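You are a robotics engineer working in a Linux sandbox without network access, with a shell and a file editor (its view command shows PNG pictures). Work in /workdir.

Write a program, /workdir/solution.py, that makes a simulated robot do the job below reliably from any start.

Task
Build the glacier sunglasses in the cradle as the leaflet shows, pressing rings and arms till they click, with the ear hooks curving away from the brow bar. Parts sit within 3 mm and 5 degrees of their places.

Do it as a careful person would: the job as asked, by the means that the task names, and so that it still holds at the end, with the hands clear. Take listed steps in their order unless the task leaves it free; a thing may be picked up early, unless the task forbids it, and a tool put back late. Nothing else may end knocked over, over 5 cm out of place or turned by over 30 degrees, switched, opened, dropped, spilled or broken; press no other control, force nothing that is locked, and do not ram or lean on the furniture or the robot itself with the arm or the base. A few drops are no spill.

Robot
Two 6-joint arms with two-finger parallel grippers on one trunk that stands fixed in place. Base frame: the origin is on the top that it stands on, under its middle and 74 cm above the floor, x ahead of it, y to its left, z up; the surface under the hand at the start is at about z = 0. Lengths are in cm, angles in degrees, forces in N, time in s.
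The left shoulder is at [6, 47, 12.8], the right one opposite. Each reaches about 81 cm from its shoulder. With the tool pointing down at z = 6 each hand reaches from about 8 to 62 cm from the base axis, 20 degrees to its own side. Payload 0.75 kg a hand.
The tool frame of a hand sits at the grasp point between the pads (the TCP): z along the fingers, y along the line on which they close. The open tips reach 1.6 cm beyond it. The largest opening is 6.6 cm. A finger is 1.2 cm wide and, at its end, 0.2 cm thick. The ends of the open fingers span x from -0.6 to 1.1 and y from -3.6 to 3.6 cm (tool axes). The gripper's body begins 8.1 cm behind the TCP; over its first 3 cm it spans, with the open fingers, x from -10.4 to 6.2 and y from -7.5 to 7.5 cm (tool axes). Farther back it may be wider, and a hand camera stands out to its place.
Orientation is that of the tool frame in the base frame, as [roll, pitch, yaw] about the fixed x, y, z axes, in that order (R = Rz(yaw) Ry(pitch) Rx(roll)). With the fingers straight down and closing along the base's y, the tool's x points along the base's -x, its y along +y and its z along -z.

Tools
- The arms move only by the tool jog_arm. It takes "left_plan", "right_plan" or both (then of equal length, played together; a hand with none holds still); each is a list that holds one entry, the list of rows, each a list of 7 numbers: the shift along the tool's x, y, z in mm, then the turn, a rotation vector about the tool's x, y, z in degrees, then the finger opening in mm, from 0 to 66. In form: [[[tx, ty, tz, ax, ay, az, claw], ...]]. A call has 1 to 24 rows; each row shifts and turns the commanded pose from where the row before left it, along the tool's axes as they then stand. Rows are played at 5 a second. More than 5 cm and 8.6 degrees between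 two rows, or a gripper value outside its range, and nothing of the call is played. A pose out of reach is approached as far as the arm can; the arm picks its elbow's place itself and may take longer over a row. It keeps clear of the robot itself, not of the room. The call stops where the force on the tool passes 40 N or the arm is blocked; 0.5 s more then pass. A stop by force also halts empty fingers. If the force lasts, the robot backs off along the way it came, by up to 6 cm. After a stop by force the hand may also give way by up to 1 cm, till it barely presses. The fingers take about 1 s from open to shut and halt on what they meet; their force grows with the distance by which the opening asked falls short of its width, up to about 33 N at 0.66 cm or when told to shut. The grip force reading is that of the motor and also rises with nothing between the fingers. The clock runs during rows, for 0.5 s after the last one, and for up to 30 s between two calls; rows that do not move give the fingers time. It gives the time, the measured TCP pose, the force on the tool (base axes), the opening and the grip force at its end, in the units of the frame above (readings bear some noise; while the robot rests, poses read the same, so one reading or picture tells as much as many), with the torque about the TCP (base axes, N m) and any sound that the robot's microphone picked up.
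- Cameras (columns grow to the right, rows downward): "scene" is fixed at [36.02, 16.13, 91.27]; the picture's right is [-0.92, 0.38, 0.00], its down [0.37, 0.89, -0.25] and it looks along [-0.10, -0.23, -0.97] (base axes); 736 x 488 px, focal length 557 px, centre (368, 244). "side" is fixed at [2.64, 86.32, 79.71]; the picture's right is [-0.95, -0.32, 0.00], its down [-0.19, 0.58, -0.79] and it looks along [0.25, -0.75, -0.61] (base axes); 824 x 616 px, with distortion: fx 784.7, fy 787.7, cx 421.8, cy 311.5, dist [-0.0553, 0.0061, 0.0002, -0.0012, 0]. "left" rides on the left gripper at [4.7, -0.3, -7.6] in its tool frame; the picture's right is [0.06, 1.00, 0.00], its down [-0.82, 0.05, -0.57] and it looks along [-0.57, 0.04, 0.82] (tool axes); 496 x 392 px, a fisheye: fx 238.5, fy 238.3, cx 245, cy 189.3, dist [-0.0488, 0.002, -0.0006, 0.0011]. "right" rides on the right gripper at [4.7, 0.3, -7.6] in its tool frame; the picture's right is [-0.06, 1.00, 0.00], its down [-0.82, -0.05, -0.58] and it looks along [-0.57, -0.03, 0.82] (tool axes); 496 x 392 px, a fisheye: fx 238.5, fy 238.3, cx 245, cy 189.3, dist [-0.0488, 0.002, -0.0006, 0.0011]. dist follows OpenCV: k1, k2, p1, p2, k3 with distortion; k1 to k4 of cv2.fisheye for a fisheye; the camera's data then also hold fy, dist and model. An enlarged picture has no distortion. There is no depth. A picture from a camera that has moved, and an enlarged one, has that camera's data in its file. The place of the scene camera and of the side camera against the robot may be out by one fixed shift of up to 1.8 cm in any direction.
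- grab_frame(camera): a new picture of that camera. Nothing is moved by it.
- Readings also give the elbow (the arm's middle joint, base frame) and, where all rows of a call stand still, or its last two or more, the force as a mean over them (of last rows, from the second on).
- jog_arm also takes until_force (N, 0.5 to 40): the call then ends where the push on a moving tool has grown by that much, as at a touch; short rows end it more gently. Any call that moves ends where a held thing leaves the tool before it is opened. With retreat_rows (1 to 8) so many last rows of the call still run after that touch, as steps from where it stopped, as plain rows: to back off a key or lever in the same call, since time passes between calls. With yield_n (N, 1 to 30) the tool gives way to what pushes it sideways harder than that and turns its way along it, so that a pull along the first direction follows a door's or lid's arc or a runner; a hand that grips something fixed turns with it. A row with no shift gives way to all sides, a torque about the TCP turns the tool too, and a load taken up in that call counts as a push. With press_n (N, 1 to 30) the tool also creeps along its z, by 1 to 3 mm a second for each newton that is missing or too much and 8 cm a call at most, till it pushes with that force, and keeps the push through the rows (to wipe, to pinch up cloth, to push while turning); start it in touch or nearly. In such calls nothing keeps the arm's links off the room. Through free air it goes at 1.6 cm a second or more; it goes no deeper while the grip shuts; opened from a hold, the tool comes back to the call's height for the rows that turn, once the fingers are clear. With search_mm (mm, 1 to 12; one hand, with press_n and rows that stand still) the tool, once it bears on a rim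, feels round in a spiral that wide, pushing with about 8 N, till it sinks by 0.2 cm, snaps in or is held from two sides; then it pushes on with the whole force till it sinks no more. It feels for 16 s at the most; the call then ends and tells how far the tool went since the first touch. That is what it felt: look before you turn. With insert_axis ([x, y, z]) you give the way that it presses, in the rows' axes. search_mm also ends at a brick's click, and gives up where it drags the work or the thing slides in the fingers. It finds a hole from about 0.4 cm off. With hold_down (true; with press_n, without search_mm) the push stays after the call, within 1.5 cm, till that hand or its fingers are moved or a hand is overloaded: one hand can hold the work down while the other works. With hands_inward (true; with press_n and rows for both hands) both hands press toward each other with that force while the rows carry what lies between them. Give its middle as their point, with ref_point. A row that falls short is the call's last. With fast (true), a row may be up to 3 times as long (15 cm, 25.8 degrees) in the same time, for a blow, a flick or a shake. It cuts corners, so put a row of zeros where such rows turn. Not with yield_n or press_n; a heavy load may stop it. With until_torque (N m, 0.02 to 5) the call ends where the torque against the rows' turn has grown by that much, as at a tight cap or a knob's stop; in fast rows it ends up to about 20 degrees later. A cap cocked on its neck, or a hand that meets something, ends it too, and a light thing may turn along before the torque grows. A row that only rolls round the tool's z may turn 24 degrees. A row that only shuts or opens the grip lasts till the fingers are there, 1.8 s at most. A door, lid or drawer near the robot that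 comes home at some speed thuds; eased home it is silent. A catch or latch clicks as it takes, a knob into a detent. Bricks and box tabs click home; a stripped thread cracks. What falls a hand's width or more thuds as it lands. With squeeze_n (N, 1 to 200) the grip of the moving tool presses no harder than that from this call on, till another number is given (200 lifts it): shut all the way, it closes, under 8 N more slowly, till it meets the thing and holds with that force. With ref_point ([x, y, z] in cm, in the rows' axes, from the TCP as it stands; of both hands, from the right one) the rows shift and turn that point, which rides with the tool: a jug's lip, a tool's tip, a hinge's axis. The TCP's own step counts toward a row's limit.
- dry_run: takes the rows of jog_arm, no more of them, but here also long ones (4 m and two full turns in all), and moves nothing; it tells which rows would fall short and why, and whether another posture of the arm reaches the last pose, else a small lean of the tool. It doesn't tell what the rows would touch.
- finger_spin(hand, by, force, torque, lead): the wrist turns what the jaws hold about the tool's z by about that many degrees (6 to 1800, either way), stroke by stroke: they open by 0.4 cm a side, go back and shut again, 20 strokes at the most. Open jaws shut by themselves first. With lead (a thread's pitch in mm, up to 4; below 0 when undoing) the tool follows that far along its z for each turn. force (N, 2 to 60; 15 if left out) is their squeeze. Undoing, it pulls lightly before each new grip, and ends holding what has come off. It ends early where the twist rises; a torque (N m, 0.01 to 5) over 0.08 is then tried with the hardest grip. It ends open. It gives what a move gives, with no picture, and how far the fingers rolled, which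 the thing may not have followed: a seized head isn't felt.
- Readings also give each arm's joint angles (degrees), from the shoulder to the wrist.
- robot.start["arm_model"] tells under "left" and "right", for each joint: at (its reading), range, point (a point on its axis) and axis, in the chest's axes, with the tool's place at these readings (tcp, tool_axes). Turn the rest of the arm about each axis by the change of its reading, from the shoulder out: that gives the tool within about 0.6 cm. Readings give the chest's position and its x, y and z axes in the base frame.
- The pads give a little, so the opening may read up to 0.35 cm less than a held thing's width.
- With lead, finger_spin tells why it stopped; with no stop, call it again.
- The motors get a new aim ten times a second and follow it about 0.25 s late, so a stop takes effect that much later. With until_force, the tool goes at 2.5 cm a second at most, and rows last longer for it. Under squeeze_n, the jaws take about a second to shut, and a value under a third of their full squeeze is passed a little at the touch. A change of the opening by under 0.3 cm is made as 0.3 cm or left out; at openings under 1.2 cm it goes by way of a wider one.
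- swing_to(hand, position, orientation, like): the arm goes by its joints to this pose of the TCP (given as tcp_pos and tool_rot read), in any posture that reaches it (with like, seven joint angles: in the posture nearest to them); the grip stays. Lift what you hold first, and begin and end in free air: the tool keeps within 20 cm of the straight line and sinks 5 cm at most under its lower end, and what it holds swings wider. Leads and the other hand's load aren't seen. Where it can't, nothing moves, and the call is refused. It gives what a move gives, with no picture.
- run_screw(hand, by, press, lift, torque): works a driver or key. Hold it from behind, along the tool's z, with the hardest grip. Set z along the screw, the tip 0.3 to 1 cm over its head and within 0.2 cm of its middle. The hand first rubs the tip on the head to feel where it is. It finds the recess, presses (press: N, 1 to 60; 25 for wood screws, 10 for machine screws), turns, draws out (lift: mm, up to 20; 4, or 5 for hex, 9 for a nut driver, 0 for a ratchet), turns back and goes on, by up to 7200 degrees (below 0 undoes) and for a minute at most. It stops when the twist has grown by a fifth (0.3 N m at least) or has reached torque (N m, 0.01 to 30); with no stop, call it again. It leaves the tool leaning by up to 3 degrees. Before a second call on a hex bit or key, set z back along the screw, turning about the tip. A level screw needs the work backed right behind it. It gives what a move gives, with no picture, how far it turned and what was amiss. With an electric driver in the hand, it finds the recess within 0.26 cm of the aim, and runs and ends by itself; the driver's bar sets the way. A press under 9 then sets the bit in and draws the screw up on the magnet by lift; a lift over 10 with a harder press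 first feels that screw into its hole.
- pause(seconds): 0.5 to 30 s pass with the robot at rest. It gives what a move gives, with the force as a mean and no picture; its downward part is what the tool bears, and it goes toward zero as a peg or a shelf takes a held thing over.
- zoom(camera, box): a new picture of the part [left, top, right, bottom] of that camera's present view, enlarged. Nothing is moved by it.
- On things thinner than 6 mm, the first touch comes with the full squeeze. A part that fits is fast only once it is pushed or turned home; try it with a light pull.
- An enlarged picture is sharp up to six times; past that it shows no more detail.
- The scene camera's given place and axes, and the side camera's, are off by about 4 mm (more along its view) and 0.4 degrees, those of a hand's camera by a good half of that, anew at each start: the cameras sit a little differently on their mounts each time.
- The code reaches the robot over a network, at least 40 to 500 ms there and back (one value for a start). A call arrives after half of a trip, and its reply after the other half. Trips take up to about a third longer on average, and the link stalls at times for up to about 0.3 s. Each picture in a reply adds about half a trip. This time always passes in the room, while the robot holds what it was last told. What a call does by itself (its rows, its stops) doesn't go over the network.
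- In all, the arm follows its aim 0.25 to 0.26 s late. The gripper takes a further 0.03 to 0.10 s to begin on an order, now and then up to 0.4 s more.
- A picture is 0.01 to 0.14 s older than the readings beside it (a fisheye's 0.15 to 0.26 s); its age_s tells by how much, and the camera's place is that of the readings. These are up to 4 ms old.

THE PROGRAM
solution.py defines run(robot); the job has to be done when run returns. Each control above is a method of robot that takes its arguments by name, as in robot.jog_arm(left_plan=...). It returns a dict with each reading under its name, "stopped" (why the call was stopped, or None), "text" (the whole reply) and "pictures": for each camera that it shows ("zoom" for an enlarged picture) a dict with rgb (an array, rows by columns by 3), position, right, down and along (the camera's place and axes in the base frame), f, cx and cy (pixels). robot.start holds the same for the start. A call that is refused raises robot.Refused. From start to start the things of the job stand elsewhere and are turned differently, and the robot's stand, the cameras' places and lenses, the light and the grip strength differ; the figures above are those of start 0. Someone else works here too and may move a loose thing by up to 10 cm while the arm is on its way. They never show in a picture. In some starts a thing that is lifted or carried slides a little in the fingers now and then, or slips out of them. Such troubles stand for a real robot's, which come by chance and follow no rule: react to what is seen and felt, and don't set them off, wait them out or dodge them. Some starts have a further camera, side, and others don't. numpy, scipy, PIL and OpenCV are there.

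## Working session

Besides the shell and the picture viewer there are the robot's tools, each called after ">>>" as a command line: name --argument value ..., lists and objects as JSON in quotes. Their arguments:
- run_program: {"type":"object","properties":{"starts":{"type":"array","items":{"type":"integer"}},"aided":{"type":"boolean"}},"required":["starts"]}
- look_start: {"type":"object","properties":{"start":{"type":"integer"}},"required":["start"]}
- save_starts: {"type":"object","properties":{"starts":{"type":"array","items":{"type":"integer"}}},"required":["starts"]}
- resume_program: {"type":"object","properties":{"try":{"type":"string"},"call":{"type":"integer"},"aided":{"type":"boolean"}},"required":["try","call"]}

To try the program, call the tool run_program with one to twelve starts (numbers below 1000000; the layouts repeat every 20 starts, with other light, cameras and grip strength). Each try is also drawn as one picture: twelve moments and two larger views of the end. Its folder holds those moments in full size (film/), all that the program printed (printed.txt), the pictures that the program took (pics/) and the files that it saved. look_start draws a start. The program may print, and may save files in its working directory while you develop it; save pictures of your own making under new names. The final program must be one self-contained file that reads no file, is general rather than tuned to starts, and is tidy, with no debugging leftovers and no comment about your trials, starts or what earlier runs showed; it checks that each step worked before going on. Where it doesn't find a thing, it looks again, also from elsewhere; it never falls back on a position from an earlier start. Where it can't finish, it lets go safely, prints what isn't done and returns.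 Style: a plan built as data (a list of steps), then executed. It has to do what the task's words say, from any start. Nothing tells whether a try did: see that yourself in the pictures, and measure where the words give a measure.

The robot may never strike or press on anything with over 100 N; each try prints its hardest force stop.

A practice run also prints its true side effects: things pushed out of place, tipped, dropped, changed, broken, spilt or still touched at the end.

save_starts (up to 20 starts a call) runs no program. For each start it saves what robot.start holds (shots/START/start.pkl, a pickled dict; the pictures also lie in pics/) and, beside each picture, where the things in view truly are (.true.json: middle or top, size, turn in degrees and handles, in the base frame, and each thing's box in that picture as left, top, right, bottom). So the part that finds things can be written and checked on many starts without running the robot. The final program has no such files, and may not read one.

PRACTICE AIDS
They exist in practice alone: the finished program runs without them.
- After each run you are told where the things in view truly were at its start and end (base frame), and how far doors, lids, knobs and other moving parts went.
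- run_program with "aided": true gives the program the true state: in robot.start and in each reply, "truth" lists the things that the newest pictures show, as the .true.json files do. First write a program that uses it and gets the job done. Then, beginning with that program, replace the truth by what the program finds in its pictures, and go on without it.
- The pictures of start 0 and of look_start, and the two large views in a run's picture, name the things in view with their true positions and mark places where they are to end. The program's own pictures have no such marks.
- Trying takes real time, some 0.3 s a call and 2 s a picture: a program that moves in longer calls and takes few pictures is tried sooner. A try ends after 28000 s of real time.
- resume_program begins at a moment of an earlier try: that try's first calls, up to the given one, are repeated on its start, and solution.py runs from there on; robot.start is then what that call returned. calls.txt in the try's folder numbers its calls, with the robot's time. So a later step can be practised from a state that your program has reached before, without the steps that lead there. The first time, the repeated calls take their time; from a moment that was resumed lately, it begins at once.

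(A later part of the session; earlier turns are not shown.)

```bash
cd /workdir && sed -n 1131,1700p solution.py
```

```text
        top, near = (shifted(aim, distance * hand.base[:3, :3].T @ back) for distance in (RUN_UP, LAST_BIT))
        check(hand, hand.play(line(hand.aim, top, 0.45)))
        check(hand, hand.play(line(top, near, 0.13)))
        advance(hand, -back, -lack(hand, T, point, back)[1])
        if hand.push > TOUCH + 3:
            raise Trouble(f'something holds the {hand.side} hand up')
        hand.poised = True


def ease(hand):
    """Take back the force with which the tool presses down."""
    if hand.push > 5:
        nudge(hand, shifted(hand.tool.T, (hand.push - 4) / STIFFNESS * Z), 0.15)


def draw(hand, distance, way=Z, step=0.7):
    """Draw the tool out along a straight line."""
    if not advance(hand, way, distance, step, np.inf, hand.tool.T):
        hand.play([shifted(hand.chain.forward(hand.q), SAG * Z)])
        raise Trouble(f'something holds the {hand.side} hand down')


def extricate(scene, hand):
    """Draw the hand on till it and what it holds are clear of everything."""
    for _ in range(8):
        if scene.room(hand, hand.q) > 0.25:
            return
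        draw(hand, 1.5, Z if hand.held else -hand.tool.T[:3, 2])


def set_opening(hand, opening, **options):
    poised = hand.poised
    hand.play([hand.aim] * 2, opening, **options)
    hand.poised = poised


def spread(scene, hand):
    """Open the empty fingers as far as gives them the most room."""
    best = scene.room(hand, hand.q), hand.opening
    for opening in np.arange(WIDEST, hand.opening, -0.4)[::-1]:
        room = scene.room(hand, hand.q, opening)
        if room < best[0] - 0.1:
            break
        best = max(best[0], room), opening
    if best[1] > hand.opening:
        set_opening(hand, best[1])


def vantage(scene, hand, focus, across=None, size=1.0, unlike=()):
    """A free pose with a clear view of the focus, if need be across another line of sight."""
    offers = []
    for yaw, lean, distance in itertools.product(range(0, 360, 20), (0, 20, 35, 50), (7, 10, 14, 19)):
        T = pose(focus, tool_axes(yaw, lean)) @ pose((0, 0, -distance - size))
        sight = unit(focus - apply(T, hand.camera.local[:3, 3]))
        slant = 0 if across is None else 4 * (sight @ across) ** 2
        offers.append((distance / 10 + slant + sum(3 * max(0, sight @ u) ** 8 for u in unlike), T))
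    best, others = (np.inf, None), [body for body in scene.bodies() if body not in hand.bodies]
    for cost, T in sorted(offers, key=lambda offer: offer[0]):
        if cost > best[0]:
            break
        q = hand.joints(T)
        cost += hand.chain.strain(q)
        if cost < best[0] and scene.room(hand, q, WIDEST, within=2.5) > 2.0:
            eye = apply(T, hand.camera.local[:3, 3])
            if scene.in_sight(eye, focus, min(size, 1.5), others):
                best = cost, T
    return best[1]


# ---------------------------------------------------------------------------
# Grasps, and routes by which a part gets to its place
# ---------------------------------------------------------------------------

BACK_OFF = 3.5    # cm from which a grasp is approached, and to which the hand withdraws
DETOUR = 4.0      # cost of setting a part down on its way, or of passing it to the other hand
LAY_DOWN = [(-12, 6), (-12, -6), (-14, 16), (-14, -16)]    # bare table in front of the board
MEET = np.array([-13.0, 0.0, 15.0])    # where the hands meet; higher up if they face each other


@dataclass(eq=False)
class Grasp:
    """The tool's pose in a part's frame, the part's width between the pads, and their squeeze (N)."""
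    pose: np.ndarray
    width: float
    cost: float = 0.0
    squeeze: float = 15.0
    spare: float = 1.2    # cm by which the fingers open wider than the part
    feel: bool = False    # the fingertips go down till they touch
    flat: bool = False    # the pads lie on flat faces, and so set the part square to them
    short: float = 0.0    # cm above a seat at which the part may be let go if the fingers get no farther
    leeway: float = 0.6   # cm by which the hand may sink in closing

    @property
    def freedom(self):
        return np.array([1, 0.1, 1, 0.08, 1, 0.08] if self.flat else [1, 0.5, 1, 1, 1, 1])

    @property
    def opening(self):
        return min(WIDEST, self.width + self.spare)

    @property
    def wide(self):
        return min(WIDEST, self.width + 2.4 * BERTH)


def pinches(at, width, bite, yaws, leans, cost=0.0, **how):
    """Grasps whose pads meet the point at, bite (cm) from their ends, closing across each yaw."""
    return [Grasp(pose(at, tool_axes(yaw, lean)) @ pose((-0.07, 0, bite - FINGERTIP)), width,
                  cost + (lean / 45) ** 2 + (lean < 0), **how) for yaw in yaws for lean in leans]


def nips(at, width, rest, yaws, leans=(0, 12, 24, 36, -12, -24), spare=1.2):
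    """Grasps of a lying part by the very ends of the fingers, which reach down to the point at."""
    return [Grasp(pose(R=rest.T) @ pose(rest @ at + 0.53 * abs(np.sin(np.radians(lean))) * Z, tool_axes(yaw, lean))
                  @ pose((-0.07, 0, -FINGERTIP)), width, 2.0 + (lean / 25) ** 2, 8.0, spare, True, leeway=1.0)
            for yaw in yaws for lean in leans]


def from_below(grasps):
    """The same grasps for a part that lies overturned; their points are given as it then lies."""
    return [replace(grasp, pose=pose(R=OVERTURNED) @ grasp.pose) for grasp in grasps]


def rim_pinches(z):
    """Grasps across either rim of the frame, at the height z."""
    return [grasp for s in BOTH for skew in (0, 15, -15, 35, 50)
            for grasp in pinches((0, s * RIM_Y, z), 5.5, 0.33, (s * skew + 90, s * skew - 90), (0, 12, 24, -12),
                                 abs(skew) / 15, squeeze=25.0)]


ACROSS_X, ACROSS_Y, ALL_ROUND = (90, -90), (0, 180), range(0, 360, 20)
LEANS = (0, 15, 28, 40, 52, -20, -40)
SIDES = {1: FLAT, -1: FLAT.T}
ARM_NIPS = [(0.4, 0.6), *[(z, 0.89) for z in (1.8, 3.2, 4.6, 6.0, 7.2, 8.2)], (10.4, 0.4)]
HOOK_NIPS = [(-1.1, 3.88, 0.53, 30), (-1.63, 4.1, 0.49, 15), (-0.29, 3.08, 0.59, 60), (0, 0.7, 0.86, 90)]
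GRASPS = {
    'frame': rim_pinches(0.35) + from_below(rim_pinches(-0.2)),
    'lens': (pinches((0, 0, 0.1), 4.5, 0.25, ALL_ROUND, (0, 12, 24), leeway=0.33)
             + nips((0, 0, 0), 4.5, UPRIGHT, ALL_ROUND, (0,))),
    'ring': (pinches((0, 0, 0.42), 5.28, 0.27, ALL_ROUND, (0, 12, 24), leeway=0.33)
             + nips((0, 0, 0.33), 4.56, OVERTURNED, ALL_ROUND, (0,))),
    'arm': (pinches((0, 0, 4.2), 0.39, 0.8, ACROSS_Y, LEANS, squeeze=33.0, spare=1.4, flat=True)
            + pinches((0, 0, 4.2), 0.89, 0.8, ACROSS_X, LEANS, 1.5, squeeze=33.0, flat=True)
            + [g for z in (1.8, 6.6) for g in pinches((0, 0, z), 0.39, 0.5, ACROSS_Y, (75, 95, 115), flat=True)]
            + [g for s in BOTH for z, width in ARM_NIPS
               for g in nips((0, -0.19 * s, z), width, SIDES[s], ACROSS_X, spare=0.7)]),
    'shield': (pinches((0, 0, 2.3), 0.9, 0.6, ACROSS_Y, LEANS, flat=True)
               + pinches((0, 0, 2.55), 0.9, 0.35, ACROSS_Y, (*LEANS, 8, -8), 1.2, spare=0.55, flat=True)
               + pinches((0, 0, 2.8), 0.9, 0.2, ACROSS_Y, (*LEANS, 8, -8), 3.5, spare=0.55, flat=True)
               + [g for s in BOTH for g in nips((0, 0.11 * s, 0.7), 1.39, SIDES[s], ACROSS_X)]),
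    'hook': (pinches((0, 0, 1.4), 0.65, 0.6, ACROSS_Y, LEANS, flat=True)
             + pinches((0, 0, 1.3), 0.86, 0.5, ACROSS_X, (40, 52, -40), 0.8)
             + [g for s in BOTH for x, z, width, yaw in HOOK_NIPS
                for g in nips((x, -0.3 * s, z), width, SIDES[s], (yaw * s, 180 + yaw * s), spare=0.7)]),
}
# Hard grips for pulling apart the frame and a lens that is wedged in it.
LENS_TUGS = pinches((0, 0, 0.1), 4.5, 0.6, range(0, 360, 10), (0, 12, 24, 36), squeeze=33.0)
SOCKET_HOLDS = {s: pinches((SOCKET_X, s * SOCKET_Y, 1), 1.0, 0.3, ACROSS_Y, (0, 10, -10), squeeze=33.0) for s in BOTH}
# For each part: the turns about its upright axis that leave it as it was, how much an error
# in that turn weighs against a tilt, and how far (cm) it is lifted straight up when taken.
SAME = {'frame': (0,), 'lens': ALL_ROUND, 'ring': ALL_ROUND, 'arm': (0, 180), 'shield': (0, 180), 'hook': (0,)}
YAW_WEIGHT = {'frame': 1, 'lens': 0, 'ring': 0, 'arm': 1, 'shield': 1, 'hook': 2}
LIFT = {'frame': 1.5, 'lens': 1.0, 'ring': 1.0, 'arm': 3.3, 'shield': 2.0, 'hook': 1.8}


@dataclass(eq=False)
class Seat:
    """A place for a part in a host's frame, which it enters from mouth (cm) above."""
    host: Body
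    local: np.ndarray
    mouth: float = 0.0
    drop: float = 0.0     # cm above it at which the part is let go

    def at(self, height=0.0):
        return self.host.T @ shifted(self.local, height * Z)

    @property
    def up(self):
        return self.host.T[:3, 2]


@dataclass(eq=False)
class Meeting:
    """A pose in the air at which the other hand takes a part over, and its grasp."""
    pose: np.ndarray
    grasp: Grasp


@dataclass
class Leg:
    """One carry: the hand takes the part with the grasp and brings it to a Seat or a Meeting."""
    cost: float = np.inf
    hand: Hand = None
    grasp: Grasp = None
    end: object = None


def backed(T, distance=BACK_OFF):
    return T @ pose((0, 0, -distance))


def jaws(T, width):
    pieces = {'finger+': width / 2, 'finger-': -width / 2, 'palm': 0}
    return [(SHAPES[name], T @ pose((0, y, 0))) for name, y in pieces.items()]


def apart(one, other):
    """Least room between two hands, each given by its jaws."""
    return min(separation(a, A, b, B, 2.0) - SLACK.get(a, 0) - SLACK.get(b, 0) for a, A in one for b, B in other)


class Planner:
    """Finds the hands, grasps and halts by which one part can be taken to a seat."""

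    def __init__(self, scene, part, failed=(), foreseen=()):
        self.scene, self.part, self.known = scene, part, {}
        self.holds = [(hand, grasp) for hand in scene.hands for grasp in GRASPS[part.name]]
        self.failed = failed        # grasps that have not worked
        self.foreseen = foreseen    # where the parts of some kind will stand, in place of where they stand now
        self.ignored = [part] + [other for other in scene.parts if any(other.name == body.name for body in foreseen)]

    def cost(self, hand, grasp, P, rise):
        """Cost of the grasp with the part at P, where it has to move up or down by rise (cm)."""
        T = P @ grasp.pose
        key = hand.side, rise, grasp.width, (T.round(2) + 0.0).tobytes()
            self.known[key] = self.judge(hand, grasp, T, rise) if T[2, 2] < -0.45 else np.inf

    def judge(self, hand, grasp, T, rise):
        postures = [hand.joints(shifted(T, 0.25 * grasp.feel * Z))]
        for other in (backed(T), shifted(T, rise * Z)):
            if np.isinf(hand.chain.strain(postures[-1])):
                return np.inf
            postures.append(hand.joints(other, postures[0]))
        cost = max(map(hand.chain.strain, postures))
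        closest = 0.08 if grasp.feel else -0.03
        for q, least, width in zip(postures, (closest, 0.3, 0.0), (grasp.opening, grasp.wide, grasp.opening)):
            if np.isinf(cost):
                break
            room = self.scene.clearance(hand.outline_at(q, width), self.ignored, 0.8, self.foreseen)
            cost += np.inf if room < least else 0.8 - room
        return cost

    def takes(self, P, holds=None):
        """What it costs to take the part from P, for each of the holds that can."""
        lift = LIFT[self.part.name]
        costs = {(hand, grasp): grasp.cost + 1.5 * self.failed.count(grasp) + self.cost(hand, grasp, P, lift)
                 for hand, grasp in (self.holds if holds is None else holds)}
        return {hold: cost for hold, cost in costs.items() if np.isfinite(cost)}

    def best(self, P, takes, ahead):
        """The cheapest leg from P to one of the seats in ahead, which tells what each costs from there on."""
        best = Leg()
        for (hand, grasp), first in sorted(takes.items(), key=lambda take: take[1]):
            for seat, rest in ahead.items():
                cost = first + rest + gap(P, seat.at())[1] / 180
                if cost < best.cost:
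                    cost += self.cost(hand, grasp, seat.at(seat.drop + grasp.short), seat.mouth + 3.3)
                    best = Leg(cost, hand, grasp, seat) if cost < best.cost else best
        return best

    def halts(self):
        """Free seats at which the part can be left for a while."""
        part, board = self.part, self.scene.board
        others = [other.T[:3, 3] for other in self.scene.parts if other is not part]
        seats = [Seat(board, pose(at, turn(Z, yaw)), mouth)
                 for (at, mouth), yaw in itertools.product(STANDS.get(part.name, ()), SAME[part.name])
                 if part.name != 'ring' and all(np.linalg.norm(other - at) > 3 for other in others)]
        rests = {'arm': [*SIDES.values()], 'hook': [*SIDES.values()], 'shield': [UPRIGHT, *SIDES.values()]}
        for rest, yaw, spot in itertools.product(rests.get(part.name, [UPRIGHT]), range(0, 360, 30), LAY_DOWN[:2]):
            R = turn(Z, yaw) @ rest
            T = pose(np.r_[spot - (R @ part.shape.middle)[:2], -(part.shape.corners @ R[2]).min()], R)
            if self.scene.vacant(part, T):
                seats.append(Seat(board, T))
        return seats

    def meeting(self, hand, giving, taking):
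        """Cost and pose of passing the part on from the hand's grasp to its partner's."""
        A, B = giving.pose, taking.pose
        angle = angle_between(A[:3, 2], B[:3, 2])
        if angle < 70:
            return np.inf, None
        room = min(apart(jaws(A, giving.opening), jaws(B, taking.opening)),
                   apart(jaws(A, giving.width), jaws(backed(B), taking.wide)))
        if room < 0.2 or apart(jaws(A, giving.width), jaws(B, taking.width)) < 0.1:
            return np.inf, None
        across = unit(B[:3, 2] - A[:3, 2]) * (1 if hand.side == 'left' else -1)
        down = unit(A[:3, 2] + B[:3, 2] + 1e-3 * A[:3, 0])
        best, at = (np.inf, None), MEET + np.interp(angle, (140, 160), (0, 12)) * Z
        for lean in (0, 20, 40, 60):
            P = pose(at, turn(Y, -lean) @ nearest_rotation(np.array([np.cross(down, across), across, -down])))
            cost = 1.5 * max(0.0, 0.7 - room)
            for each, T in ((hand, P @ A), (hand.partner, P @ B), (hand.partner, P @ backed(B))):
                q = each.joints(T)
                cost += each.chain.strain(q)
                if cost < best[0] and self.scene.clearance(each.outline_at(q, WIDEST), [self.part]) < BERTH:
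                    cost = np.inf
            best = (cost, P) if cost < best[0] else best
        return best

    def pass_on(self, takes, ahead, limit):
        """The cheapest leg that ends with the part in the other hand, if it costs less than limit."""
        best = Leg(limit)
        for partner, taking in self.holds:
            rest = self.best(self.part.T, {(partner, taking): taking.cost + DETOUR}, ahead).cost
            for (hand, giving), first in sorted(takes.items(), key=lambda take: take[1]):
                if hand is not partner and first + rest < best.cost:
                    cost, P = self.meeting(hand, giving, taking)
                    if first + rest + cost < best.cost:
                        best = Leg(first + rest + cost, hand, giving, Meeting(P, taking))
        return best

    def first_leg(self, goals, holder=None):
        """The first leg of the cheapest route to one of the goals (seats, each with a cost)."""
        if holder is None:
            takes = self.takes(self.part.T)
        else:
            takes = {(holder, Grasp(inv(self.part.local), holder.held_width, short=0.35)): 0.0}
        best = self.best(self.part.T, takes, goals)
        if best.cost > DETOUR + 1.5 + min(takes.values(), default=np.inf):
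            ahead = dict(goals)
            useful = [hold for hold in self.holds if self.best(self.part.T, {hold: 0.0}, goals).hand]
            for seat in self.halts():
                ahead[seat] = DETOUR + self.best(seat.at(), self.takes(seat.at(), useful), goals).cost
            best = self.best(self.part.T, takes, ahead)
            passing = self.pass_on(takes, ahead, best.cost)
            best = passing if passing.hand else best
            if best.hand is None and holder is None:
                best = self.best(self.part.T, takes, dict.fromkeys(ahead, 0.0))
        return best


# ---------------------------------------------------------------------------
# Finding things whose places are not known, by their colours and silhouettes
# ---------------------------------------------------------------------------

GROUNDS = {'table': 0.0, 'wood': BOARD_TOP, 'mat': MAT_TOP}
LIGHTS = np.array([0.5, 0.65, 0.82, 1.0, 1.25])
BENCH = np.array([(-21, -42), (17, 42)])    # the corners of the part of the table that is searched


def grid(us, vs):
    return np.stack(np.meshgrid(us, vs), axis=-1).astype(float)


def wood_on(shot, ground):
    """For points of the table's plane: 0.5 where the picture shows wood, -0.5 where not, 0 where it is dark."""
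    uv = shot.pixels(np.dstack([ground, np.full(ground.shape[:2], BOARD_TOP)]))
    logs = np.log(shot.colours(uv) + DARK)
    lit = shot.shows(uv) & (np.abs(ground - (30, 0)) < (25, 45)).all(2)
    if not lit.any():
        return np.zeros(lit.shape)
    lit &= logs.mean(2) > np.percentile(logs.mean(2)[lit], 80) - 0.9
    warmth = logs[..., 0] - logs[..., 2]
    return (np.clip((warmth - np.percentile(warmth[lit], 30)) / 0.4, 0, 1) - 0.5) * lit


def board_in(shots):
    """The board's pose in the base frame, by matching its plan to the wood that the pictures show."""
    xs, ys = np.arange(0, 61), np.arange(-50, 51)
    wood = sum(wood_on(shot, grid(xs, ys)) for shot in shots)
    best = -np.inf, None
    for yaw in range(-60, 61, 2):
        x, y = np.moveaxis(grid(*2 * [np.arange(-34, 35)]) @ turn(Z, yaw)[:2, :2], 2, 0)
        off_board = np.maximum(np.abs(x - 2.5) - 10, np.abs(y) - 27)
        off_wood = np.maximum(off_board, np.minimum(4.5 - np.abs(x), 9 - np.abs(y)))
        plan = np.clip(-off_wood, -1, 1) * np.clip(4 - off_board, 0, 1)
        match = cv2.filter2D(wood, -1, plan, borderType=cv2.BORDER_CONSTANT)
        row, column = np.unravel_index(match.argmax(), match.shape)
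        if match.max() > best[0]:
            best = match.max(), pose((xs[column], ys[row], 0), turn(Z, yaw))
    return best[1]


def misfit(logs, material):
    """How unlike a material the log colours are, in the light and with the sheen that suit best."""
    colour = np.array(COLOURS[material])
    sheens = [0] if material in GROUNDS else [0, 0.1 * colour.max(), 0.25 * colour.max()]
    d = logs[:, None] - np.log([light * colour + sheen + DARK for light in LIGHTS for sheen in sheens])
    brighter = d.mean(2, keepdims=True)
    return (((d - brighter) / 0.08) ** 2 + (brighter / 0.4) ** 2).sum(2).min(1)


class Evidence:
    """For each cell of a picture, from -1 to 1: whether a material lies where bare ground is expected."""

    def __init__(self, shot, material, bodies, cell):
        self.shot, self.cell = shot, cell
        columns, rows = shot.size // cell
        colours = cv2.resize(shot.rgb[:rows * cell, :columns * cell], (columns, rows), interpolation=cv2.INTER_AREA)
        uv = ((grid(range(columns), range(rows)) + 0.5) * cell - 0.5).reshape(-1, 2)
        depth, _, expected = shot.cast(bodies + shot.screens, uv)
        self.hits = apply(shot.camera.T, shot.rays(uv) * np.minimum(depth, 1e3)[:, None])
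        bare = np.any([(expected == MATERIALS.index(m)) & (np.abs(self.hits[:, 2] - z) < 0.01)
                       for m, z in GROUNDS.items()], axis=0) & shot.shows(uv)
        bare = cv2.erode(bare.reshape(rows, columns).astype(np.uint8), np.ones((3, 3))).ravel() > 0
        self.map = np.zeros((rows, columns), np.float32)
        if bare.any():
            colours = colours.reshape(-1, 3)[bare] + 1
            colours *= np.median(np.array([*COLOURS.values()])[expected[bare]] / colours, axis=0)
            logs = np.log(colours + DARK)
            rivals = [m for m in (*GROUNDS, 'yellow', 'brown', 'red', 'grey', 'glass') if m != material]
            odds = np.min([misfit(logs, m) for m in rivals], axis=0).clip(max=40) - misfit(logs, material)
            self.map.ravel()[bare] = np.clip(odds / 4, -1, 1)

    def patches(self):
        """Area (square cm) and middle of each patch of the material on the bench."""
        count, labels = cv2.connectedComponents(cv2.dilate((self.map > 0.5).astype(np.uint8), np.ones((3, 3))))
        eye, found = self.shot.camera.T[:3, 3], []
        for k in range(1, count):
            hits = self.hits[((labels == k) & (self.map > 0.5)).ravel()]
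            middle = hits.mean(0)
            if ((middle[:2] > BENCH[0]) & (middle[:2] < BENCH[1])).all():
                area = len(hits) * (self.cell * np.linalg.norm(middle - eye) / self.shot.f[0]) ** 2
                found.append((area, middle + 0.8 * unit(eye - middle)))
        return found

    def under(self, clouds, grain):
        """For each cloud of points, the evidence (square cm) within its silhouette."""
        pixels = grain * self.shot.f[0] / np.linalg.norm(clouds[0, 0] - self.shot.camera.T[:3, 3])
        size = np.maximum(np.array(self.map.shape[::-1]) * self.cell / pixels, 4).astype(int)
        coarse = np.pad(cv2.resize(self.map, size, interpolation=cv2.INTER_AREA), 1)
        at = (self.shot.pixels(clouds) + 0.5) * size / self.cell / self.map.shape[::-1]
        at = np.clip(at + 1, 0, size + 1).astype(int)
        cells = np.sort(at[..., 1] * coarse.shape[1] + at[..., 0], axis=1)
        return (coarse.ravel()[cells] * (np.diff(cells, axis=1, prepend=-1) > 0)).sum(1) * grain ** 2


def filling(shape, random, count=700):
    """Points spread through a shape, and the grain at which they cover it."""
    P = shape.middle + shape.half * random.uniform(-1, 1, (20000, 3))
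    P = P[shape.distance(P, 0.01) < 0]
    return P[:count] - shape.middle, (8 * shape.half.prod() * len(P) / 20000 / 300) ** (1 / 3)


def guesses(part, evidences, around, spread, lean):
    """(Evidence, pose) for the part near a point, the best first: random poses, each bettered by small changes."""
    random = np.random.default_rng(0)
    points, grain = filling(part.shape, random)

    def scores(R, at):
        clouds = np.einsum('nij,kj->nki', R, points) + at[:, None]
        sunk = np.maximum(floor_height(at) - clouds[..., 2].min(1), 0)
        return sum(evidence.under(clouds, grain) for evidence in evidences) - 3 * sunk

    found = []
    for rest in RESTS[part.name]:
        R = Rotation.from_rotvec(random.uniform(0, 2 * np.pi, (1500, 1)) * Z).as_matrix() @ rest
        at = around + random.normal(0, spread, (1500, 3))
        at[:, 2] = floor_height(at) - (points @ rest[2]).min() + random.choice([0, 0, 0, 1, 2], 1500)
        R = Rotation.from_rotvec(random.normal(0, lean, (1500, 3))).as_matrix() @ R
        best = np.argsort(-scores(R, at))[:10]
        R, at = R[best], at[best]
        for size in np.geomspace(1, 0.15, 12):
            change = size * random.normal(0, (0.4, 0.4, 0.25, 0.07, 0.07, 0.25), (10, 24, 6))
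            change[:, 0] = 0
            R = Rotation.from_rotvec(change[..., 3:].reshape(-1, 3)).as_matrix() @ np.repeat(R, 24, axis=0)
            at = (at[:, None] + change[..., :3]).reshape(-1, 3)
            score = scores(R, at)
            best = score.reshape(10, 24).argmax(1) + 24 * np.arange(10)
            R, at, score = R[best], at[best], score[best]
        found += [(s, pose(p - r @ part.shape.middle, r)) for s, r, p in zip(score, R, at)]
    return sorted(found, key=lambda guess: -guess[0])


def distinct(poses):
    """The first few poses that are turned well away from one another."""
    kept = []
    for T in poses:
        alike = [gap(T, other)[1] for other in kept if angle_between(T[:3, 2], other[:3, 2]) < 40]
        if len(kept) < 6 and len(alike) < 2 and min(alike, default=180) > 30:
            kept.append(T)
    return kept


def floor_height(at):
    """Height of the cradle, the board or the bare table under points."""
    board = SHAPES['board']
    on_board = (np.abs(at[..., :2] - board.middle[:2]) < board.half[:2]).all(-1)
    return np.maximum(BOARD_TOP * on_board, MAT_TOP * (np.abs(at[..., :2]) < (4.5, 9)).all(-1))


def fallen(part):
    """The pose of a part that has come straight down."""
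    return shifted(part.T, min(0, floor_height(part.middle) + 1.2 - apply(part.T, part.shape.corners)[:, 2].min()) * Z)


def lookout(hand, x, y, yaw, lean, distance):
    """A pose of the left hand that points at (x, y) on the table, or its mirror image for the right."""
    side = 1 if hand.side == 'left' else -1
    return backed(pose((x, side * y, 0), tool_axes(side * yaw, lean)), distance)


HOME = (-4, 27, -35, 10, 21)
LOOKOUTS = [(7, 12, -15, 20, 24), (4, 8, -65, 30, 24), (-12, 14, -30, 0, 26), (5, 26, -10, 15, 24)]


def post(scene, hand, place=HOME):
    """Send an empty hand to its home or to a lookout."""
    T = lookout(hand, *place)
    if hand.held is None and np.greater(gap(hand.tool.T, T), (2.5, 10)).any():
        travel(scene, hand, T)
        set_opening(hand, WIDEST)


def find_board(scene):
    """Tie both hands to the board: roughly by the fixed camera, then each by its own."""
    for attempt, place in enumerate(LOOKOUTS):
        pictures = [scene.robot.grab_frame(camera=name)['pictures'][name]
                    for name in ('scene', 'left', 'right')[:3 if attempt else 1]]
        board = board_in([Shot(picture, Body('camera', None, camera_pose(picture))) for picture in pictures])
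        for hand in scene.hands:
            hand.anchor(board)
        scene.look(scene.hands)
        if all([scene.look([hand]).sees(scene.board, 0.45, 50) for hand in scene.hands]):
            return
        for hand in scene.hands:
            travel(scene, hand, lookout(hand, *place[:-1], 30))
    raise Trouble('the board is not to be seen')


def calibrate(scene, hand):
    """Find how the camera sits on the hand, by the fingers that it sees."""
    camera, views, fits = hand.camera, [], []
    for opening in (WIDEST, 1.6):
        set_opening(hand, opening)
        scene.rest()
        fingers = [Body(finger.name, finger.shape, finger.local, hand.tool) for finger in hand.fingers]
        views.append((hand.shot(hand.tool.T[:3, 3], 5), fingers))
    set_opening(hand, WIDEST)
    for start in [camera.local @ pose((x, 0, z)) for x in (0, 0.35, -0.35) for z in (0, 0.6, -0.6, 1.2, -1.2)]:
        camera.local, shares = start, []
        for play, (shot, fingers) in zip((0.2, 0.03), views):
            camera.loosen(play, play, afresh=not shares)
            shares += map(fit([shot], fingers, [camera], spacing=5).share, fingers)
        fits.append((np.mean(shares), camera.local))
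    share, camera.local = max(fits, key=lambda found: found[0])
    if share < 0.5:
        raise Trouble(f'the {hand.side} camera does not show the fingers')


def span(part):
    """Radius within which a part is looked at."""
    return np.linalg.norm(part.shape.half) + 1


def views_of(scene, focus, size):
    """Pictures of a place from two sides."""
    shots, sights = [], []
    for hand in sorted(2 * scene.hands, key=lambda h: np.linalg.norm(lookout(h, *HOME)[:3, 3] - focus)):
        if len(shots) < 2 and hand.held is None:
            post(scene, hand.partner)
            T = vantage(scene, hand, focus, size=size, unlike=sights)
            if T is not None:
                travel(scene, hand, T)
                set_opening(hand, WIDEST)
                scene.look([hand])
                shots.append(scene.freeze(scene.look([hand], focus, size + 2).shots[-1]))
                sights.append(unit(focus - hand.camera.T[:3, 3]))
    return shots


def examine(scene, part, focus, hints=()):
    """Look closely at a place and give the part the pose that fits best there. Gives the pictures, if one fits."""
    shots = views_of(scene, focus, span(part) - 1)
    scene.forget(part)
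    if not shots:
        return None
    known = scene.fixtures + scene.parts
```

```bash
cd /workdir && sed -n 1701,2050p solution.py
```

```text
    evidences = [Evidence(shot, MATERIALS[part.shape.material[0]], known, 3) for shot in shots]
    part.put(hints[0] if hints else pose(focus - part.shape.middle))
    for lean in (0, 0.3, 0.6):
        poses = distinct(T for _, T in guesses(part, evidences, focus, 0.8 + lean, lean))
        flipped = part.T @ part.pivot @ pose(R=OVERTURNED) @ inv(part.pivot)
        seen = refit(shots, known + scene.riders(part), part, hints[1:], poses + [flipped] * (lean > 0))
        if seen.share(part) > 0.75 or not seen.hits:
            break
    twin = any(other.name == part.name and np.linalg.norm(other.middle - part.middle) < 0.3 for other in known)
    if not seen.sees(part, 0.6, 30) or twin:
        return None
    part.loosen(0.05, 0.5)
    scene.parts += scene.riders(part)
    return shots


def search(scene, part, hints=()):
    """Find a part: first at the poses hinted at, then anywhere on the bench, from one lookout after another.

    Gives close pictures of it.
    """
    if part.missed > 1:
        scene.forget(part)
    close = hints and examine(scene, part, apply(hints[0], part.shape.middle), hints)
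    if close:
        return close
    for place, lean in zip(LOOKOUTS, (0, 0.5, 0.2, 0.5)):
        for hand in scene.hands:
            post(scene, hand, place)
        shots, known = map(scene.freeze, scene.look(scene.hands).shots), scene.fixtures + scene.parts
        evidences = [Evidence(shot, MATERIALS[part.shape.material[0]], known, 1) for shot in shots]
        seeds = []
        for area, at in sorted((patch for e in evidences for patch in e.patches()), key=lambda patch: -patch[0]):
            if area > 0.3 and len(seeds) < 5 and all(np.linalg.norm(at - seed) > span(part) - 1 for seed in seeds):
                seeds.append(at)
        finds = [guesses(part, evidences, seed, 0.25 * span(part), lean)[0] for seed in seeds]
        for score, T in sorted(finds, key=lambda find: -find[0])[:3]:
            close = score > 0.5 and examine(scene, part, apply(T, part.shape.middle))
            if close:
                return close
    raise Trouble(f'a {part.name} is not to be found')


# ---------------------------------------------------------------------------
# Handling a part: taking it, bringing it over a seat, and the ways of making it fast
# ---------------------------------------------------------------------------

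HARDEST = 34                # N with which a part is pressed at the most
STRONGEST_PULL = 26         # N with which two parts are pulled apart at the most
ALOFT = 3.0                 # cm by which they are lifted, and drawn away from the stands, for that
PADS = pose((0, 0, 1.2))    # where the pads bear, in the tool's frame


def behold(scene, hands, part, focus=None, radius=None):
    """Look at a part, which may have shifted a little; it has to be there."""
    part.loosen(0.05, 1)
    seen = scene.look(hands, part.middle if focus is None else focus, radius or span(part))
    slid = [inv(part.parent.T) @ shifted(part.T, -d * Z) for d in (1, 2, 3, 4)] if scene.holder(part) else ()
    if not seen.sees(part) and not (seen.hits and refit(seen.shots, scene.bodies(), part, (), slid).sees(part)):
        part.missed = 2
        raise Trouble(f'the {part.name} is not where it was')
    return seen


def gauge(scene, hands, part):
    """Look at a part that has been let go with an open mind, and finely where its turn matters."""
    shots = behold(scene, hands, part).shots
    refit(shots, scene.bodies(), part)
    if YAW_WEIGHT[part.name]:
        part.loosen(0.05, 4, afresh=True)
        fit(shots, scene.bodies(), [part], spacing=4)


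def disturb(scene, part):
    """Allow for a touch having moved a part, what it rests on, and the board."""
    part.loosen(0.1, 2, afresh=True)
    for host in part.lineage()[1:]:
        if host in scene.stock:
            host.loosen(0.05, 0.5)
    scene.jolt()


def come_round(scene, hand, part, grasp, seat=None):
    """Bring the open fingers round a part as it lies, or round where it would be in a seat."""
    def target(distance):
        return backed((part.T if seat is None else seat.at()) @ grasp.pose, distance)

    set_opening(hand, grasp.wide)
    travel(scene, hand, target(BACK_OFF))
    behold(scene, [hand], part)
    back = -target(0)[:3, 2]
    if lack(hand, target(BACK_OFF), back=back)[0] > grasp.spare / 4:
        settle(hand, target(BACK_OFF - 1), grasp.spare / 5, back=back)
    set_opening(hand, grasp.opening)
    settle(hand, target(1.5), 0.15, back=back)
    behold(scene, [hand], part)
    settle(hand, shifted(target(0), 0.25 * Z), 0.07, back=back)
    if lack(hand, shifted(target(0), 0.25 * Z), back=back)[0] > 0.2:
        raise Trouble(f'the fingers do not come round the {part.name}')
    advance(hand, -Z, hand.tool.T[2, 3] - target(0)[2, 3] + (0.4 if grasp.feel else -0.1))
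    ease(hand)


def grip(scene, hand, part, grasp):
    come_round(scene, hand, part, grasp)
    set_opening(hand, 0, squeeze_n=grasp.squeeze)
    scene.rest()
    deeper = (inv(part.T @ grasp.pose) @ hand.tool.T)[2, 3]
    if not -0.25 < hand.width - grasp.width < 0.2 or deeper > grasp.leeway:
        set_opening(hand, grasp.opening)
        raise Trouble(f'the fingers did not close on the {part.name} as they should')
    pads, pivot = hand.tool.T @ PADS, grasp.pose @ PADS
    askew = untwist(inv(pads) @ part.T @ pivot) * grasp.freedom
    part.put(pads @ twist(askew) @ inv(pivot), hand.tool, pivot, grasp.freedom)
    part.loosen(0.1, 2.5, afresh=True)
    hand.held, hand.held_width = part, hand.width
    for other in scene.parts:
        if wedged(other, part) and not scene.holder(other):
            other.put(other.T, part)
    scene.jolt()


def withdraw(scene, hand, part):
    """Open the fingers that are on a part, and draw them away."""
    set_opening(hand, hand.width + (0.5 if hand.width > 3 else 1.4))
    disturb(scene, part)
    draw(hand, 1, -hand.tool.T[:3, 2])
    spread(scene, hand)
    draw(hand, BACK_OFF - 2, -hand.tool.T[:3, 2], 1.0)


def let_go(scene, hand):
    part, hand.held = hand.held, None
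    withdraw(scene, hand, part)


def pass_on(scene, hand, meeting):
    part = hand.held
    travel(scene, hand, meeting.pose @ inv(part.local))
    behold(scene, [hand], part)
    grip(scene, hand.partner, part, meeting.grasp)
    let_go(scene, hand)
    behold(scene, [hand.partner], part)


def set_aside(scene, hand):
    """Put what the hand holds on a free spot of the bare table, however it is held."""
    part = hand.held
    post(scene, hand.partner)
    draw(hand, 5 if part.missed else 0)
    for spot, yaw in itertools.product(LAY_DOWN, (0, 30, -30, 60, -60, 90, -90)):
        T = pose((*spot, 0), turn(Z, yaw) @ hand.tool.T[:3, :3])
        T = shifted(T, -apply(T @ part.local, part.shape.corners)[:, 2].min() * Z)
        above = shifted(T, (8 if part.missed else 3) * Z)
        q = hand.joints(above)
        if np.isfinite(hand.chain.strain(q)) and scene.vacant(part, T @ part.local) and find_way(scene, hand, q):
            travel(scene, hand, above)
            break
    advance(hand, -Z, hand.tool.T[2, 3], 0.6)
    ease(hand)
    part.put(part.T)
    let_go(scene, hand)


def watchers(scene, hand, focus):
    """The hand and, if it can get a view of the focus from another side, its partner."""
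    T = vantage(scene, hand.partner, focus, unit(focus - hand.camera.T[:3, 3]))
    if T is None or find_way(scene, hand.partner, hand.partner.joints(T)) is None:
        return [hand]
    travel(scene, hand.partner, T)
    set_opening(hand.partner, WIDEST)
    return scene.hands


def misplacement(part, seat):
    """How far a part's foot is beside a seat's axis and above the seat, and the angle by which it is off."""
    d = part.T[:3, 3] - seat.at()[:3, 3]
    angles = np.degrees(untwist(inv(seat.at()) @ part.T)[3:]) * (1, 1, YAW_WEIGHT[part.name])
    return np.linalg.norm(np.cross(d, seat.up)), d @ seat.up, np.linalg.norm(angles)


def line_up(scene, hand, seat):
    """Bring the held part just over the mouth of a seat. Gives the hands that watch it."""
    part = hand.held

    def hover(height, within):
        settle(hand, seat.at(seat.mouth + height) @ inv(part.local), within, part.local[:3, 3], seat.up)
        return behold(scene, hands, part, seat.at(seat.mouth + height / 2)[:3, 3], min(span(part), 3) + height)

    travel(scene, hand, seat.at(seat.mouth + 2.5) @ inv(part.local))
    behold(scene, [hand], part)
    hands = watchers(scene, hand, seat.at(seat.mouth + 0.3)[:3, 3]) if seat.mouth else [hand]
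    shots = hover(1.5, 0.2).shots
    refit(shots, scene.bodies(), part, [PADS @ inv(part.pivot)])
    if seat.host is scene.cradle:
        refit(shots, scene.bodies(), scene.cradle, [pose()])
    for allowed in (0.05, 0.05, 0.06, 0.07, 0.08) if seat.mouth else (0.5, 0.5, 1.0):
        seen = hover(0.35, 0.8 * allowed)
        if seat.host is not scene.board and not seen.sees(seat.host, 0.4, 10):
            raise Trouble(f'the {seat.host.name} is not where it was')
        aside, _, angle = misplacement(part, seat)
        if aside < allowed and angle < 0.5 + 15 * allowed:
            return hands
    raise Trouble(f'the {part.name} does not come into line')


def press(hand, way, clicks):
    """Press harder and harder till there have been more clicks, or the force is spent. Tells whether there have."""
    start = hand.tool.T[:3, 3]
    for _ in range(20):
        if hand.clicks > clicks or hand.push > HARDEST or (hand.tool.T[:3, 3] - start) @ way > 1.2:
            break
        nudge(hand, shifted(hand.tool.T, 0.25 * way), 0.08)
    ease(hand)
    return hand.clicks > clicks


def lay(scene, hand, seat):
    """Set the held part down in a seat, or let it fall the last bit where the fingers can't follow."""
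    part, clicks = hand.held, hand.clicks
    advance(hand, -seat.up, misplacement(part, seat)[1] - seat.drop)
    ease(hand)
    aside, above, _ = misplacement(part, seat)
    if above > max(seat.drop + 0.5, seat.mouth - 0.6) or seat.drop > seat.mouth and aside > 0.1:
        raise Trouble(f'the {part.name} does not go straight down')
    part.put(seat.at() @ twist(untwist(inv(seat.at()) @ part.T) * (0.5, 0.5, 0, 0, 0, 1)), seat.host)
    part.fast = hand.clicks > clicks
    let_go(scene, hand)


def plug(scene, hand, seat):
    """Press the held part into its socket till it clicks."""
    part, clicks = hand.held, hand.clicks
    advance(hand, -seat.up, misplacement(part, seat)[1] + 0.4)
    if misplacement(part, seat)[1] > seat.mouth - 0.2 or not press(hand, -seat.up, clicks):
        raise Trouble(f'the {part.name} did not click')
    part.put(seat.at(), seat.host, pose(), (0.3, 0.3, 0.3, 0.2, 0.2, 0.05))
    part.fast = True
    let_go(scene, hand)


def slide(scene, hand, seat):
    """Thread the held part on and lead it all the way down."""
    part, moving = hand.held, True
    post(scene, hand.partner)
    while moving and misplacement(part, seat)[1] > 1.0:
        above = misplacement(part, seat)[1]
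        track = seat.at() @ inv(part.local) if above < seat.mouth - 1 else None
        moving = advance(hand, -seat.up, min(2.0, above - 0.8), 0.6, TOUCH + 1, track)
        behold(scene, [hand], part)
    lay(scene, hand, seat)


def tamp(scene, part):
    """Press a ring that lies in its rim with two fingertips, till it clicks."""
    def tips(yaw, lean):
        return part.T @ pose((0, 0, 0.5), tool_axes(yaw, lean)) @ pose((-0.07, 0, -FINGERTIP))

    def awkwardness(hand, yaw, lean):
        q = hand.joints(backed(tips(yaw, lean), 1.5))
        if np.isinf(hand.chain.strain(q)) or scene.clearance(hand.outline_at(q, 4.5)) < 0.4:
            return np.inf
        distance, angle = gap(hand.tool.T, tips(yaw, lean))
        return hand.chain.strain(q) + lean / 5 + distance / 20 + angle / 100

    hand, *how = min(itertools.product(scene.hands, ALL_ROUND, (0, 10)), key=lambda way: awkwardness(*way))
    if gap(hand.tool.T, tips(*how))[0] > 6:
        post(scene, hand.partner)
    set_opening(hand, 4.5)
    travel(scene, hand, backed(tips(*how), 2.5))
    settle(hand, backed(tips(*how), 1.5), 0.2)
    behold(scene, [hand], part)
    clicks = hand.clicks
    settle(hand, shifted(tips(*how), 0.3 * Z), 0.07)
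    part.fast = press(hand, -Z, clicks)
    disturb(scene, part)
    draw(hand, 2, Z, 1.0)
    behold(scene, [hand], part)
    if not part.fast:
        raise Trouble(f'the {part.name} did not click')


def strokes(aside):
    """Grasps of which one fingertip comes down on a lens where, lying aside of its seat, it overhangs the rim."""
    heading = np.degrees(np.arctan2(aside[1], aside[0]))
    return [grasp for skew in (0, 15, -15, 30, -30)
            for grasp in pinches(aside + turn(Z, heading + skew) @ (-1, 0, RIM_TOP + 0.1), 5.9, 0.0,
                                 np.add(ACROSS_X, heading + skew), (0,), abs(skew) / 10, spare=0.1, feel=True)]


def true_up(scene, part, seat):
    """Right a part that sits awry in its seat: draw a lens in with a fingertip, close the fingers round another."""
    aside = (inv(seat.at()) @ part.T)[:3, 3] * (1, 1, 0)
    grasps = strokes(aside) if part.name == 'lens' else GRASPS[part.name]
    takes = Planner(scene, part).takes(seat.at(), itertools.product(scene.hands, grasps))
    if not takes:
        raise Trouble(f'no hand gets at the {part.name}')
    hand, grasp = min(takes, key=takes.get)
    post(scene, hand.partner)
    come_round(scene, hand, part, grasp, seat)
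    set_opening(hand, hand.opening - 2 * np.linalg.norm(aside) - 0.5 if part.name == 'lens' else 0, squeeze_n=10.0)
    part.put(seat.at(), seat.host)
    withdraw(scene, hand, part)
    gauge(scene, watchers(scene, hand, part.middle), part)


def wedged(part, other, within=0.05):
    """Whether a part is a lens whose edge is caught in a socket of the other, the frame."""
    return ((part.name, other.name) == ('lens', 'frame') and abs(apply(inv(other.T), part.middle)[1]) > RIM_Y + 2
            and separation(part.shape, part.T, other.shape, other.T, 1.0) < within)


def pull_out(scene, lens, frame):
    """Lift the frame by its far socket with one hand, and pull a wedged lens free with the other."""
    def suit(tug, hold):
        A, B = lens.T @ tug.pose, jaws(frame.T @ hold.pose, hold.width)
        return (abs(A[:3, 1] @ frame.T[:3, 1]) < 0.3 and apart(jaws(A, tug.opening), [(frame.shape, frame.T)]) > 0.3
                and min(apart(jaws(A, tug.opening), B), apart(jaws(backed(A), tug.wide), B)) > 0.7)

    caught = inv(frame.T) @ lens.T
    side = np.sign(caught[1, 3])
    tugs = Planner(scene, lens).takes(shifted(lens.T, ALOFT * (Z - X)), itertools.product(scene.hands, LENS_TUGS))
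    holds = Planner(scene, frame).takes(frame.T, itertools.product(scene.hands, SOCKET_HOLDS[-side]))
    pairs = sorted(itertools.product(tugs, holds), key=lambda pair: tugs[pair[0]] + holds[pair[1]])
    for (hand, tug), (helper, hold) in pairs:
        if hand is not helper and suit(tug, hold):
            break
    else:
        raise Trouble('the hands can not take the wedged lens and the frame together')
    post(scene, hand)
    grip(scene, helper, frame, hold)
    draw(helper, ALOFT)
    draw(helper, ALOFT, -X)
    behold(scene, [helper], frame)
    grip(scene, hand, lens, tug)
    track, stand, away = hand.tool.T, helper.tool.T, side * frame.T[:3, 1]
    try:
        for _ in range(30):
            if -hand.force @ away < STRONGEST_PULL:
                advance(hand, away, 0.2, 0.2, np.inf, track)
                nudge(helper, stand, 0.1)
            behold(scene, scene.hands, frame)
            if not wedged(lens, frame, 0.4):
                return
        raise Trouble('the lens does not come out of the socket')
    except Trouble:
        lens.put(frame.T @ caught, frame)
        let_go(scene, hand)
        raise
```

```bash
cd /workdir && sed -n 2051,2324p solution.py
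```

```text
# ---------------------------------------------------------------------------
# The plan, in the leaflet's order, and its execution
# ---------------------------------------------------------------------------

TRIES = 10                  # setbacks in one step after which the job is given up
NEAR, SQUARE = 0.24, 4.7    # cm and degrees within which a part counts as being in its place


@dataclass(frozen=True)
class Step:
    """A part of some kind goes to a place on what an earlier step built."""
    name: str
    kind: str
    onto: str
    place: tuple
    mouth: float             # cm above its place at which it begins to enter
    enter: object            # how the hand that holds it brings it in
    drop: float = 0.0        # cm above its place at which it is let go, as the fingers can't follow
    mend: float = 0.0        # cm from its place within which it is righted where it lies
    level: bool = False      # it lies level once it is in its place
    clicks: bool = False     # it is done only once it has clicked
    fasten: object = None    # what makes it click once it lies there
    tall: bool = False       # once built in, it stands in the way of the hands
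    covers: str = ''         # the step whose part it hides and shuts in


def pair(kind, onto, place, *how, covers='', **more):
    x, y, z = place
    return [Step(f'{side} {kind}', kind, onto.format(side=side), (x, s * y, z), *how,
                 covers=covers.format(side=side), **more) for side, s in (('left', 1), ('right', -1))]


PLAN = [
    Step('frame', 'frame', 'cradle', (0, 0, MAT_TOP + 0.04), 0.6, lay, level=True),
    *pair('lens', 'frame', (0, RIM_Y, LIP_TOP), 0.7, lay, drop=0.82, mend=0.9, level=True),
    *pair('ring', 'frame', (0, RIM_Y, 0.4), 0.2, lay, drop=0.25, clicks=True, fasten=tamp, covers='{side} lens'),
    *pair('arm', 'frame', (SOCKET_X, SOCKET_Y, SOCKET_TOP - TENON), TENON, plug, clicks=True, tall=True),
    *pair('shield', '{side} arm', (0, 0, TENON + 0.05), ARM_LENGTH - TENON, slide, level=True),
    *pair('hook', '{side} arm', (0, 0, ARM_LENGTH - HOOK_DEPTH), HOOK_DEPTH, lay, mend=NEAR),
]


class Job:
    def __init__(self, robot):
        self.scene = Scene(robot, [step.kind for step in PLAN])
        self.parts = {'cradle': self.scene.cradle}   # the part that each step uses
        self.failed = []                             # grasps that have not worked
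        self.setbacks = Counter()                    # how often each step has gone wrong
        self.surveyed = False

    def survey(self):
        """Find the board; parts that have a stand are first looked for on it."""
        scene = self.scene
        scene.parts = [scene.cradle]
        for kind, stands in STANDS.items():
            for part, (at, _) in zip([part for part in scene.stock if part.name == kind], stands):
                part.put(pose(at))
                part.loosen(0.05, 1, afresh=True)
                scene.parts.append(part)
        find_board(scene)
        for hand in scene.hands:
            post(scene, hand)
            calibrate(scene, hand)
            scene.look([hand])
        self.surveyed = True

    def spares(self):
        return [part for part in self.scene.stock if part not in self.parts.values()]

    def seats(self, step):
        return [Seat(self.parts[step.onto], pose(step.place, turn(Z, yaw)), step.mouth, step.drop)
                for yaw in SAME[step.kind]]

    def nearest_seat(self, step):
        return min(self.seats(step), key=lambda seat: gap(self.parts[step.name].T, seat.at())[1])

    def secured(self, step):
        """Whether a step's part can't get away, as it has clicked or another lies over it."""
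        return self.parts[step.name].fast or any(other.covers == step.name and self.in_place(other) for other in PLAN)

    def in_place(self, step):
        part = self.parts.get(step.name)
        if part not in self.scene.parts or self.scene.holder(part):
            return False
        aside, above, angle = misplacement(part, self.nearest_seat(step))
        proud = 0.15 if step.fasten else 0.0
        return self.secured(step) or np.hypot(aside, above - proud) < NEAR and angle < SQUARE

    def done(self, step):
        return self.in_place(step) and (self.parts[step.name].fast or not step.clicks)

    def bed(self, step):
        """Take a part that has been seen in its place to lie level there from now on."""
        part = self.parts.get(step.name)
        if step.level and self.in_place(step) and part.freedom is not LEVEL and not part.missed:
            seat = self.nearest_seat(step)
            part.put(seat.at() @ levelled(inv(seat.at()) @ part.T), seat.host, pose(), LEVEL)
            part.loosen(0.03, 0.3, afresh=True)

    def doubt_all(self):
        """Allow again for any part having been lifted or tipped."""
        for part in self.scene.stock:
            if part.freedom is LEVEL:
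                part.freedom = 1.0

    def find_again(self, step):
        """Look closely for a step's part, first where it was last known to be or would have fallen."""
        scene, part, seat = self.scene, self.parts[step.name], self.nearest_seat(step)
        over_seat = misplacement(part, seat)[0] < 1.5
        shots = search(scene, part, [seat.at(), part.T] if over_seat else [fallen(part)])
        if seat.host is scene.cradle and misplacement(part, seat)[0] < 4:
            refit(shots, scene.fixtures + scene.parts, scene.cradle, [pose(), levelled(part.T @ inv(seat.local))])
        if misplacement(part, self.nearest_seat(step))[0] < 1.5:
            part.put(part.T, seat.host)
        self.bed(step)

    def next_step(self):
        """Find what has gone missing or seems out of place, and give the first step that is not done."""
        scene = self.scene
        if not any(hand.held for hand in scene.hands):
            for part in self.spares():
                if part not in scene.parts or part.missed > 1:
                    search(scene, part, [part.T] if part in scene.parts else [])
        for step in PLAN:
            part = self.parts.get(step.name)
            loose = part and not scene.holder(part) and not self.secured(step)
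            if loose and (part.missed > 1 or not self.in_place(step)):
                self.empty_hands()
                self.find_again(step)
            if not self.done(step):
                return step
        return None

    def choose(self, step):
        """The spare part of the step's kind that is in the way, or else the easiest to bring."""
        spare = [part for part in self.spares() if part.name == step.kind]
        spare = [part for part in spare if wedged(part, self.parts[step.onto])] or spare
        goals = dict.fromkeys(self.seats(step), 0.0)
        return min(spare, key=lambda part: len(spare) > 1 and Planner(self.scene, part).first_leg(goals).cost)

    def carry(self, part, goals, enter):
        """Take a part to one of the goals, with halts on the way if need be, and bring it in."""
        scene = self.scene
        for _ in range(6):
            holder = scene.holder(part)
            leg = Planner(scene, part, self.failed).first_leg(goals, holder)
            if leg.hand is None:
                self.empty_hands()
                raise Trouble(f'no grasp brings the {part.name} to its place')
            post(scene, leg.hand.partner)
            if holder is None:
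                self.failed.append(leg.grasp)
                grip(scene, leg.hand, part, leg.grasp)
                draw(leg.hand, LIFT[part.name])
                behold(scene, [leg.hand], part)
                extricate(scene, leg.hand)
                self.failed.pop()
            if isinstance(leg.end, Meeting):
                pass_on(scene, leg.hand, leg.end)
                continue
            hands = line_up(scene, leg.hand, leg.end)
            (enter if leg.end in goals else lay)(scene, leg.hand, leg.end)
            gauge(scene, hands, part)
            if leg.end in goals:
                return
        raise Trouble(f'the {part.name} does not get to its place')

    def park(self, part):
        """Set a held part down, so that it can be taken with a better grasp."""
        self.carry(part, dict.fromkeys(Planner(self.scene, part).halts(), 0.0), lay)

    def hemmed_in(self, part):
        """Whether a spare part can be taken now, but hardly or not at all once the tall parts are built in."""
        tall = [Body(step.kind, SHAPES[step.kind], self.seats(step)[0].at()) for step in PLAN if step.tall]
        now, later = (min(Planner(self.scene, part, self.failed, foreseen).takes(part.T).values(), default=np.inf)
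                      for foreseen in ((), tall))
        return later > now + 2

    def make_way(self, step):
        """Before a tall part is built in, move the spare parts that it would keep the hands from."""
        for part in self.spares():
            if part.name != step.kind and (self.scene.holder(part) or self.hemmed_in(part)):
                self.park(part)

    def do(self, step):
        if step.tall and not any(hand.held in self.parts.values() for hand in self.scene.hands):
            self.make_way(step)
        if step.name not in self.parts:
            self.parts[step.name] = self.choose(step)
        scene, part, seat = self.scene, self.parts[step.name], self.nearest_seat(step)
        aside, above, angle = misplacement(part, seat)
        if wedged(part, seat.host):
            pull_out(scene, part, seat.host)
            return self.park(part)
        if scene.holder(part) and self.setbacks[step.name] % 4 == 0:
            return self.park(part)
        if np.hypot(aside, above) < step.mend and angle < 45 and not scene.holder(part):
            true_up(scene, part, seat)
        elif not (self.in_place(step) and step.fasten and self.setbacks[step.name] % 2):
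            self.carry(part, dict.fromkeys(self.seats(step), 0.0), step.enter)
        if self.in_place(step) and step.fasten and not part.fast:
            step.fasten(scene, part)
        if not self.done(step):
            raise Trouble(f'the {part.name} is not in its place')
        for each in PLAN:
            self.bed(each)

    def empty_hands(self):
        for hand in self.scene.hands:
            if hand.held:
                set_aside(self.scene, hand)

    def recover(self):
        """After a setback: note what has been lost, and get the hands clear."""
        scene = self.scene
        scene.rest()
        self.doubt_all()
        for hand in scene.hands:
            if hand.bereft:
                part, hand.held = hand.held, None
                if part.parent is hand.tool:
                    part.put(fallen(part))
                    scene.forget(part)
        for hand in sorted(scene.hands, key=lambda hand: -hand.push):
            extricate(scene, hand)
            if hand.held is None:
                spread(scene, hand)
            elif hand.held.missed:
                set_aside(scene, hand)

    def inspect(self):
        """Look the whole work over from two sides, and leave the hands clear of it."""
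        self.doubt_all()
        views_of(self.scene, apply(self.parts['frame'].T, (0, 0, 6)), 7)
        for hand in self.scene.hands:
            post(self.scene, hand)

    def finish(self):
        """Let go of whatever is held, and take the hands away."""
        self.recover()
        self.empty_hands()
        for hand in self.scene.hands:
            post(self.scene, hand)


def run(robot):
    job = Job(robot)
    name, troubled, inspected = 'survey', False, False
    while job.setbacks[name] < TRIES:
        try:
            if troubled:
                job.recover()
            if not job.surveyed:
                job.survey()
            troubled, step = False, job.next_step()
            if step:
                name, inspected = step.name, False
                job.do(step)
            elif inspected:
                break
            else:
                name, inspected = 'inspection', True
                job.inspect()
        except (Trouble, robot.Refused) as trouble:
            print(f'{name}: {trouble}')
            job.setbacks[name] += 1
            troubled = True
    try:
        job.finish()
    except (Trouble, robot.Refused) as trouble:
        print(f'The hands could not be taken away: {trouble}')
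    left = [step.name for step in PLAN if not job.done(step)]
    print(f'Not done: {", ".join(left)}.' if left else 'The sunglasses are built.')
```

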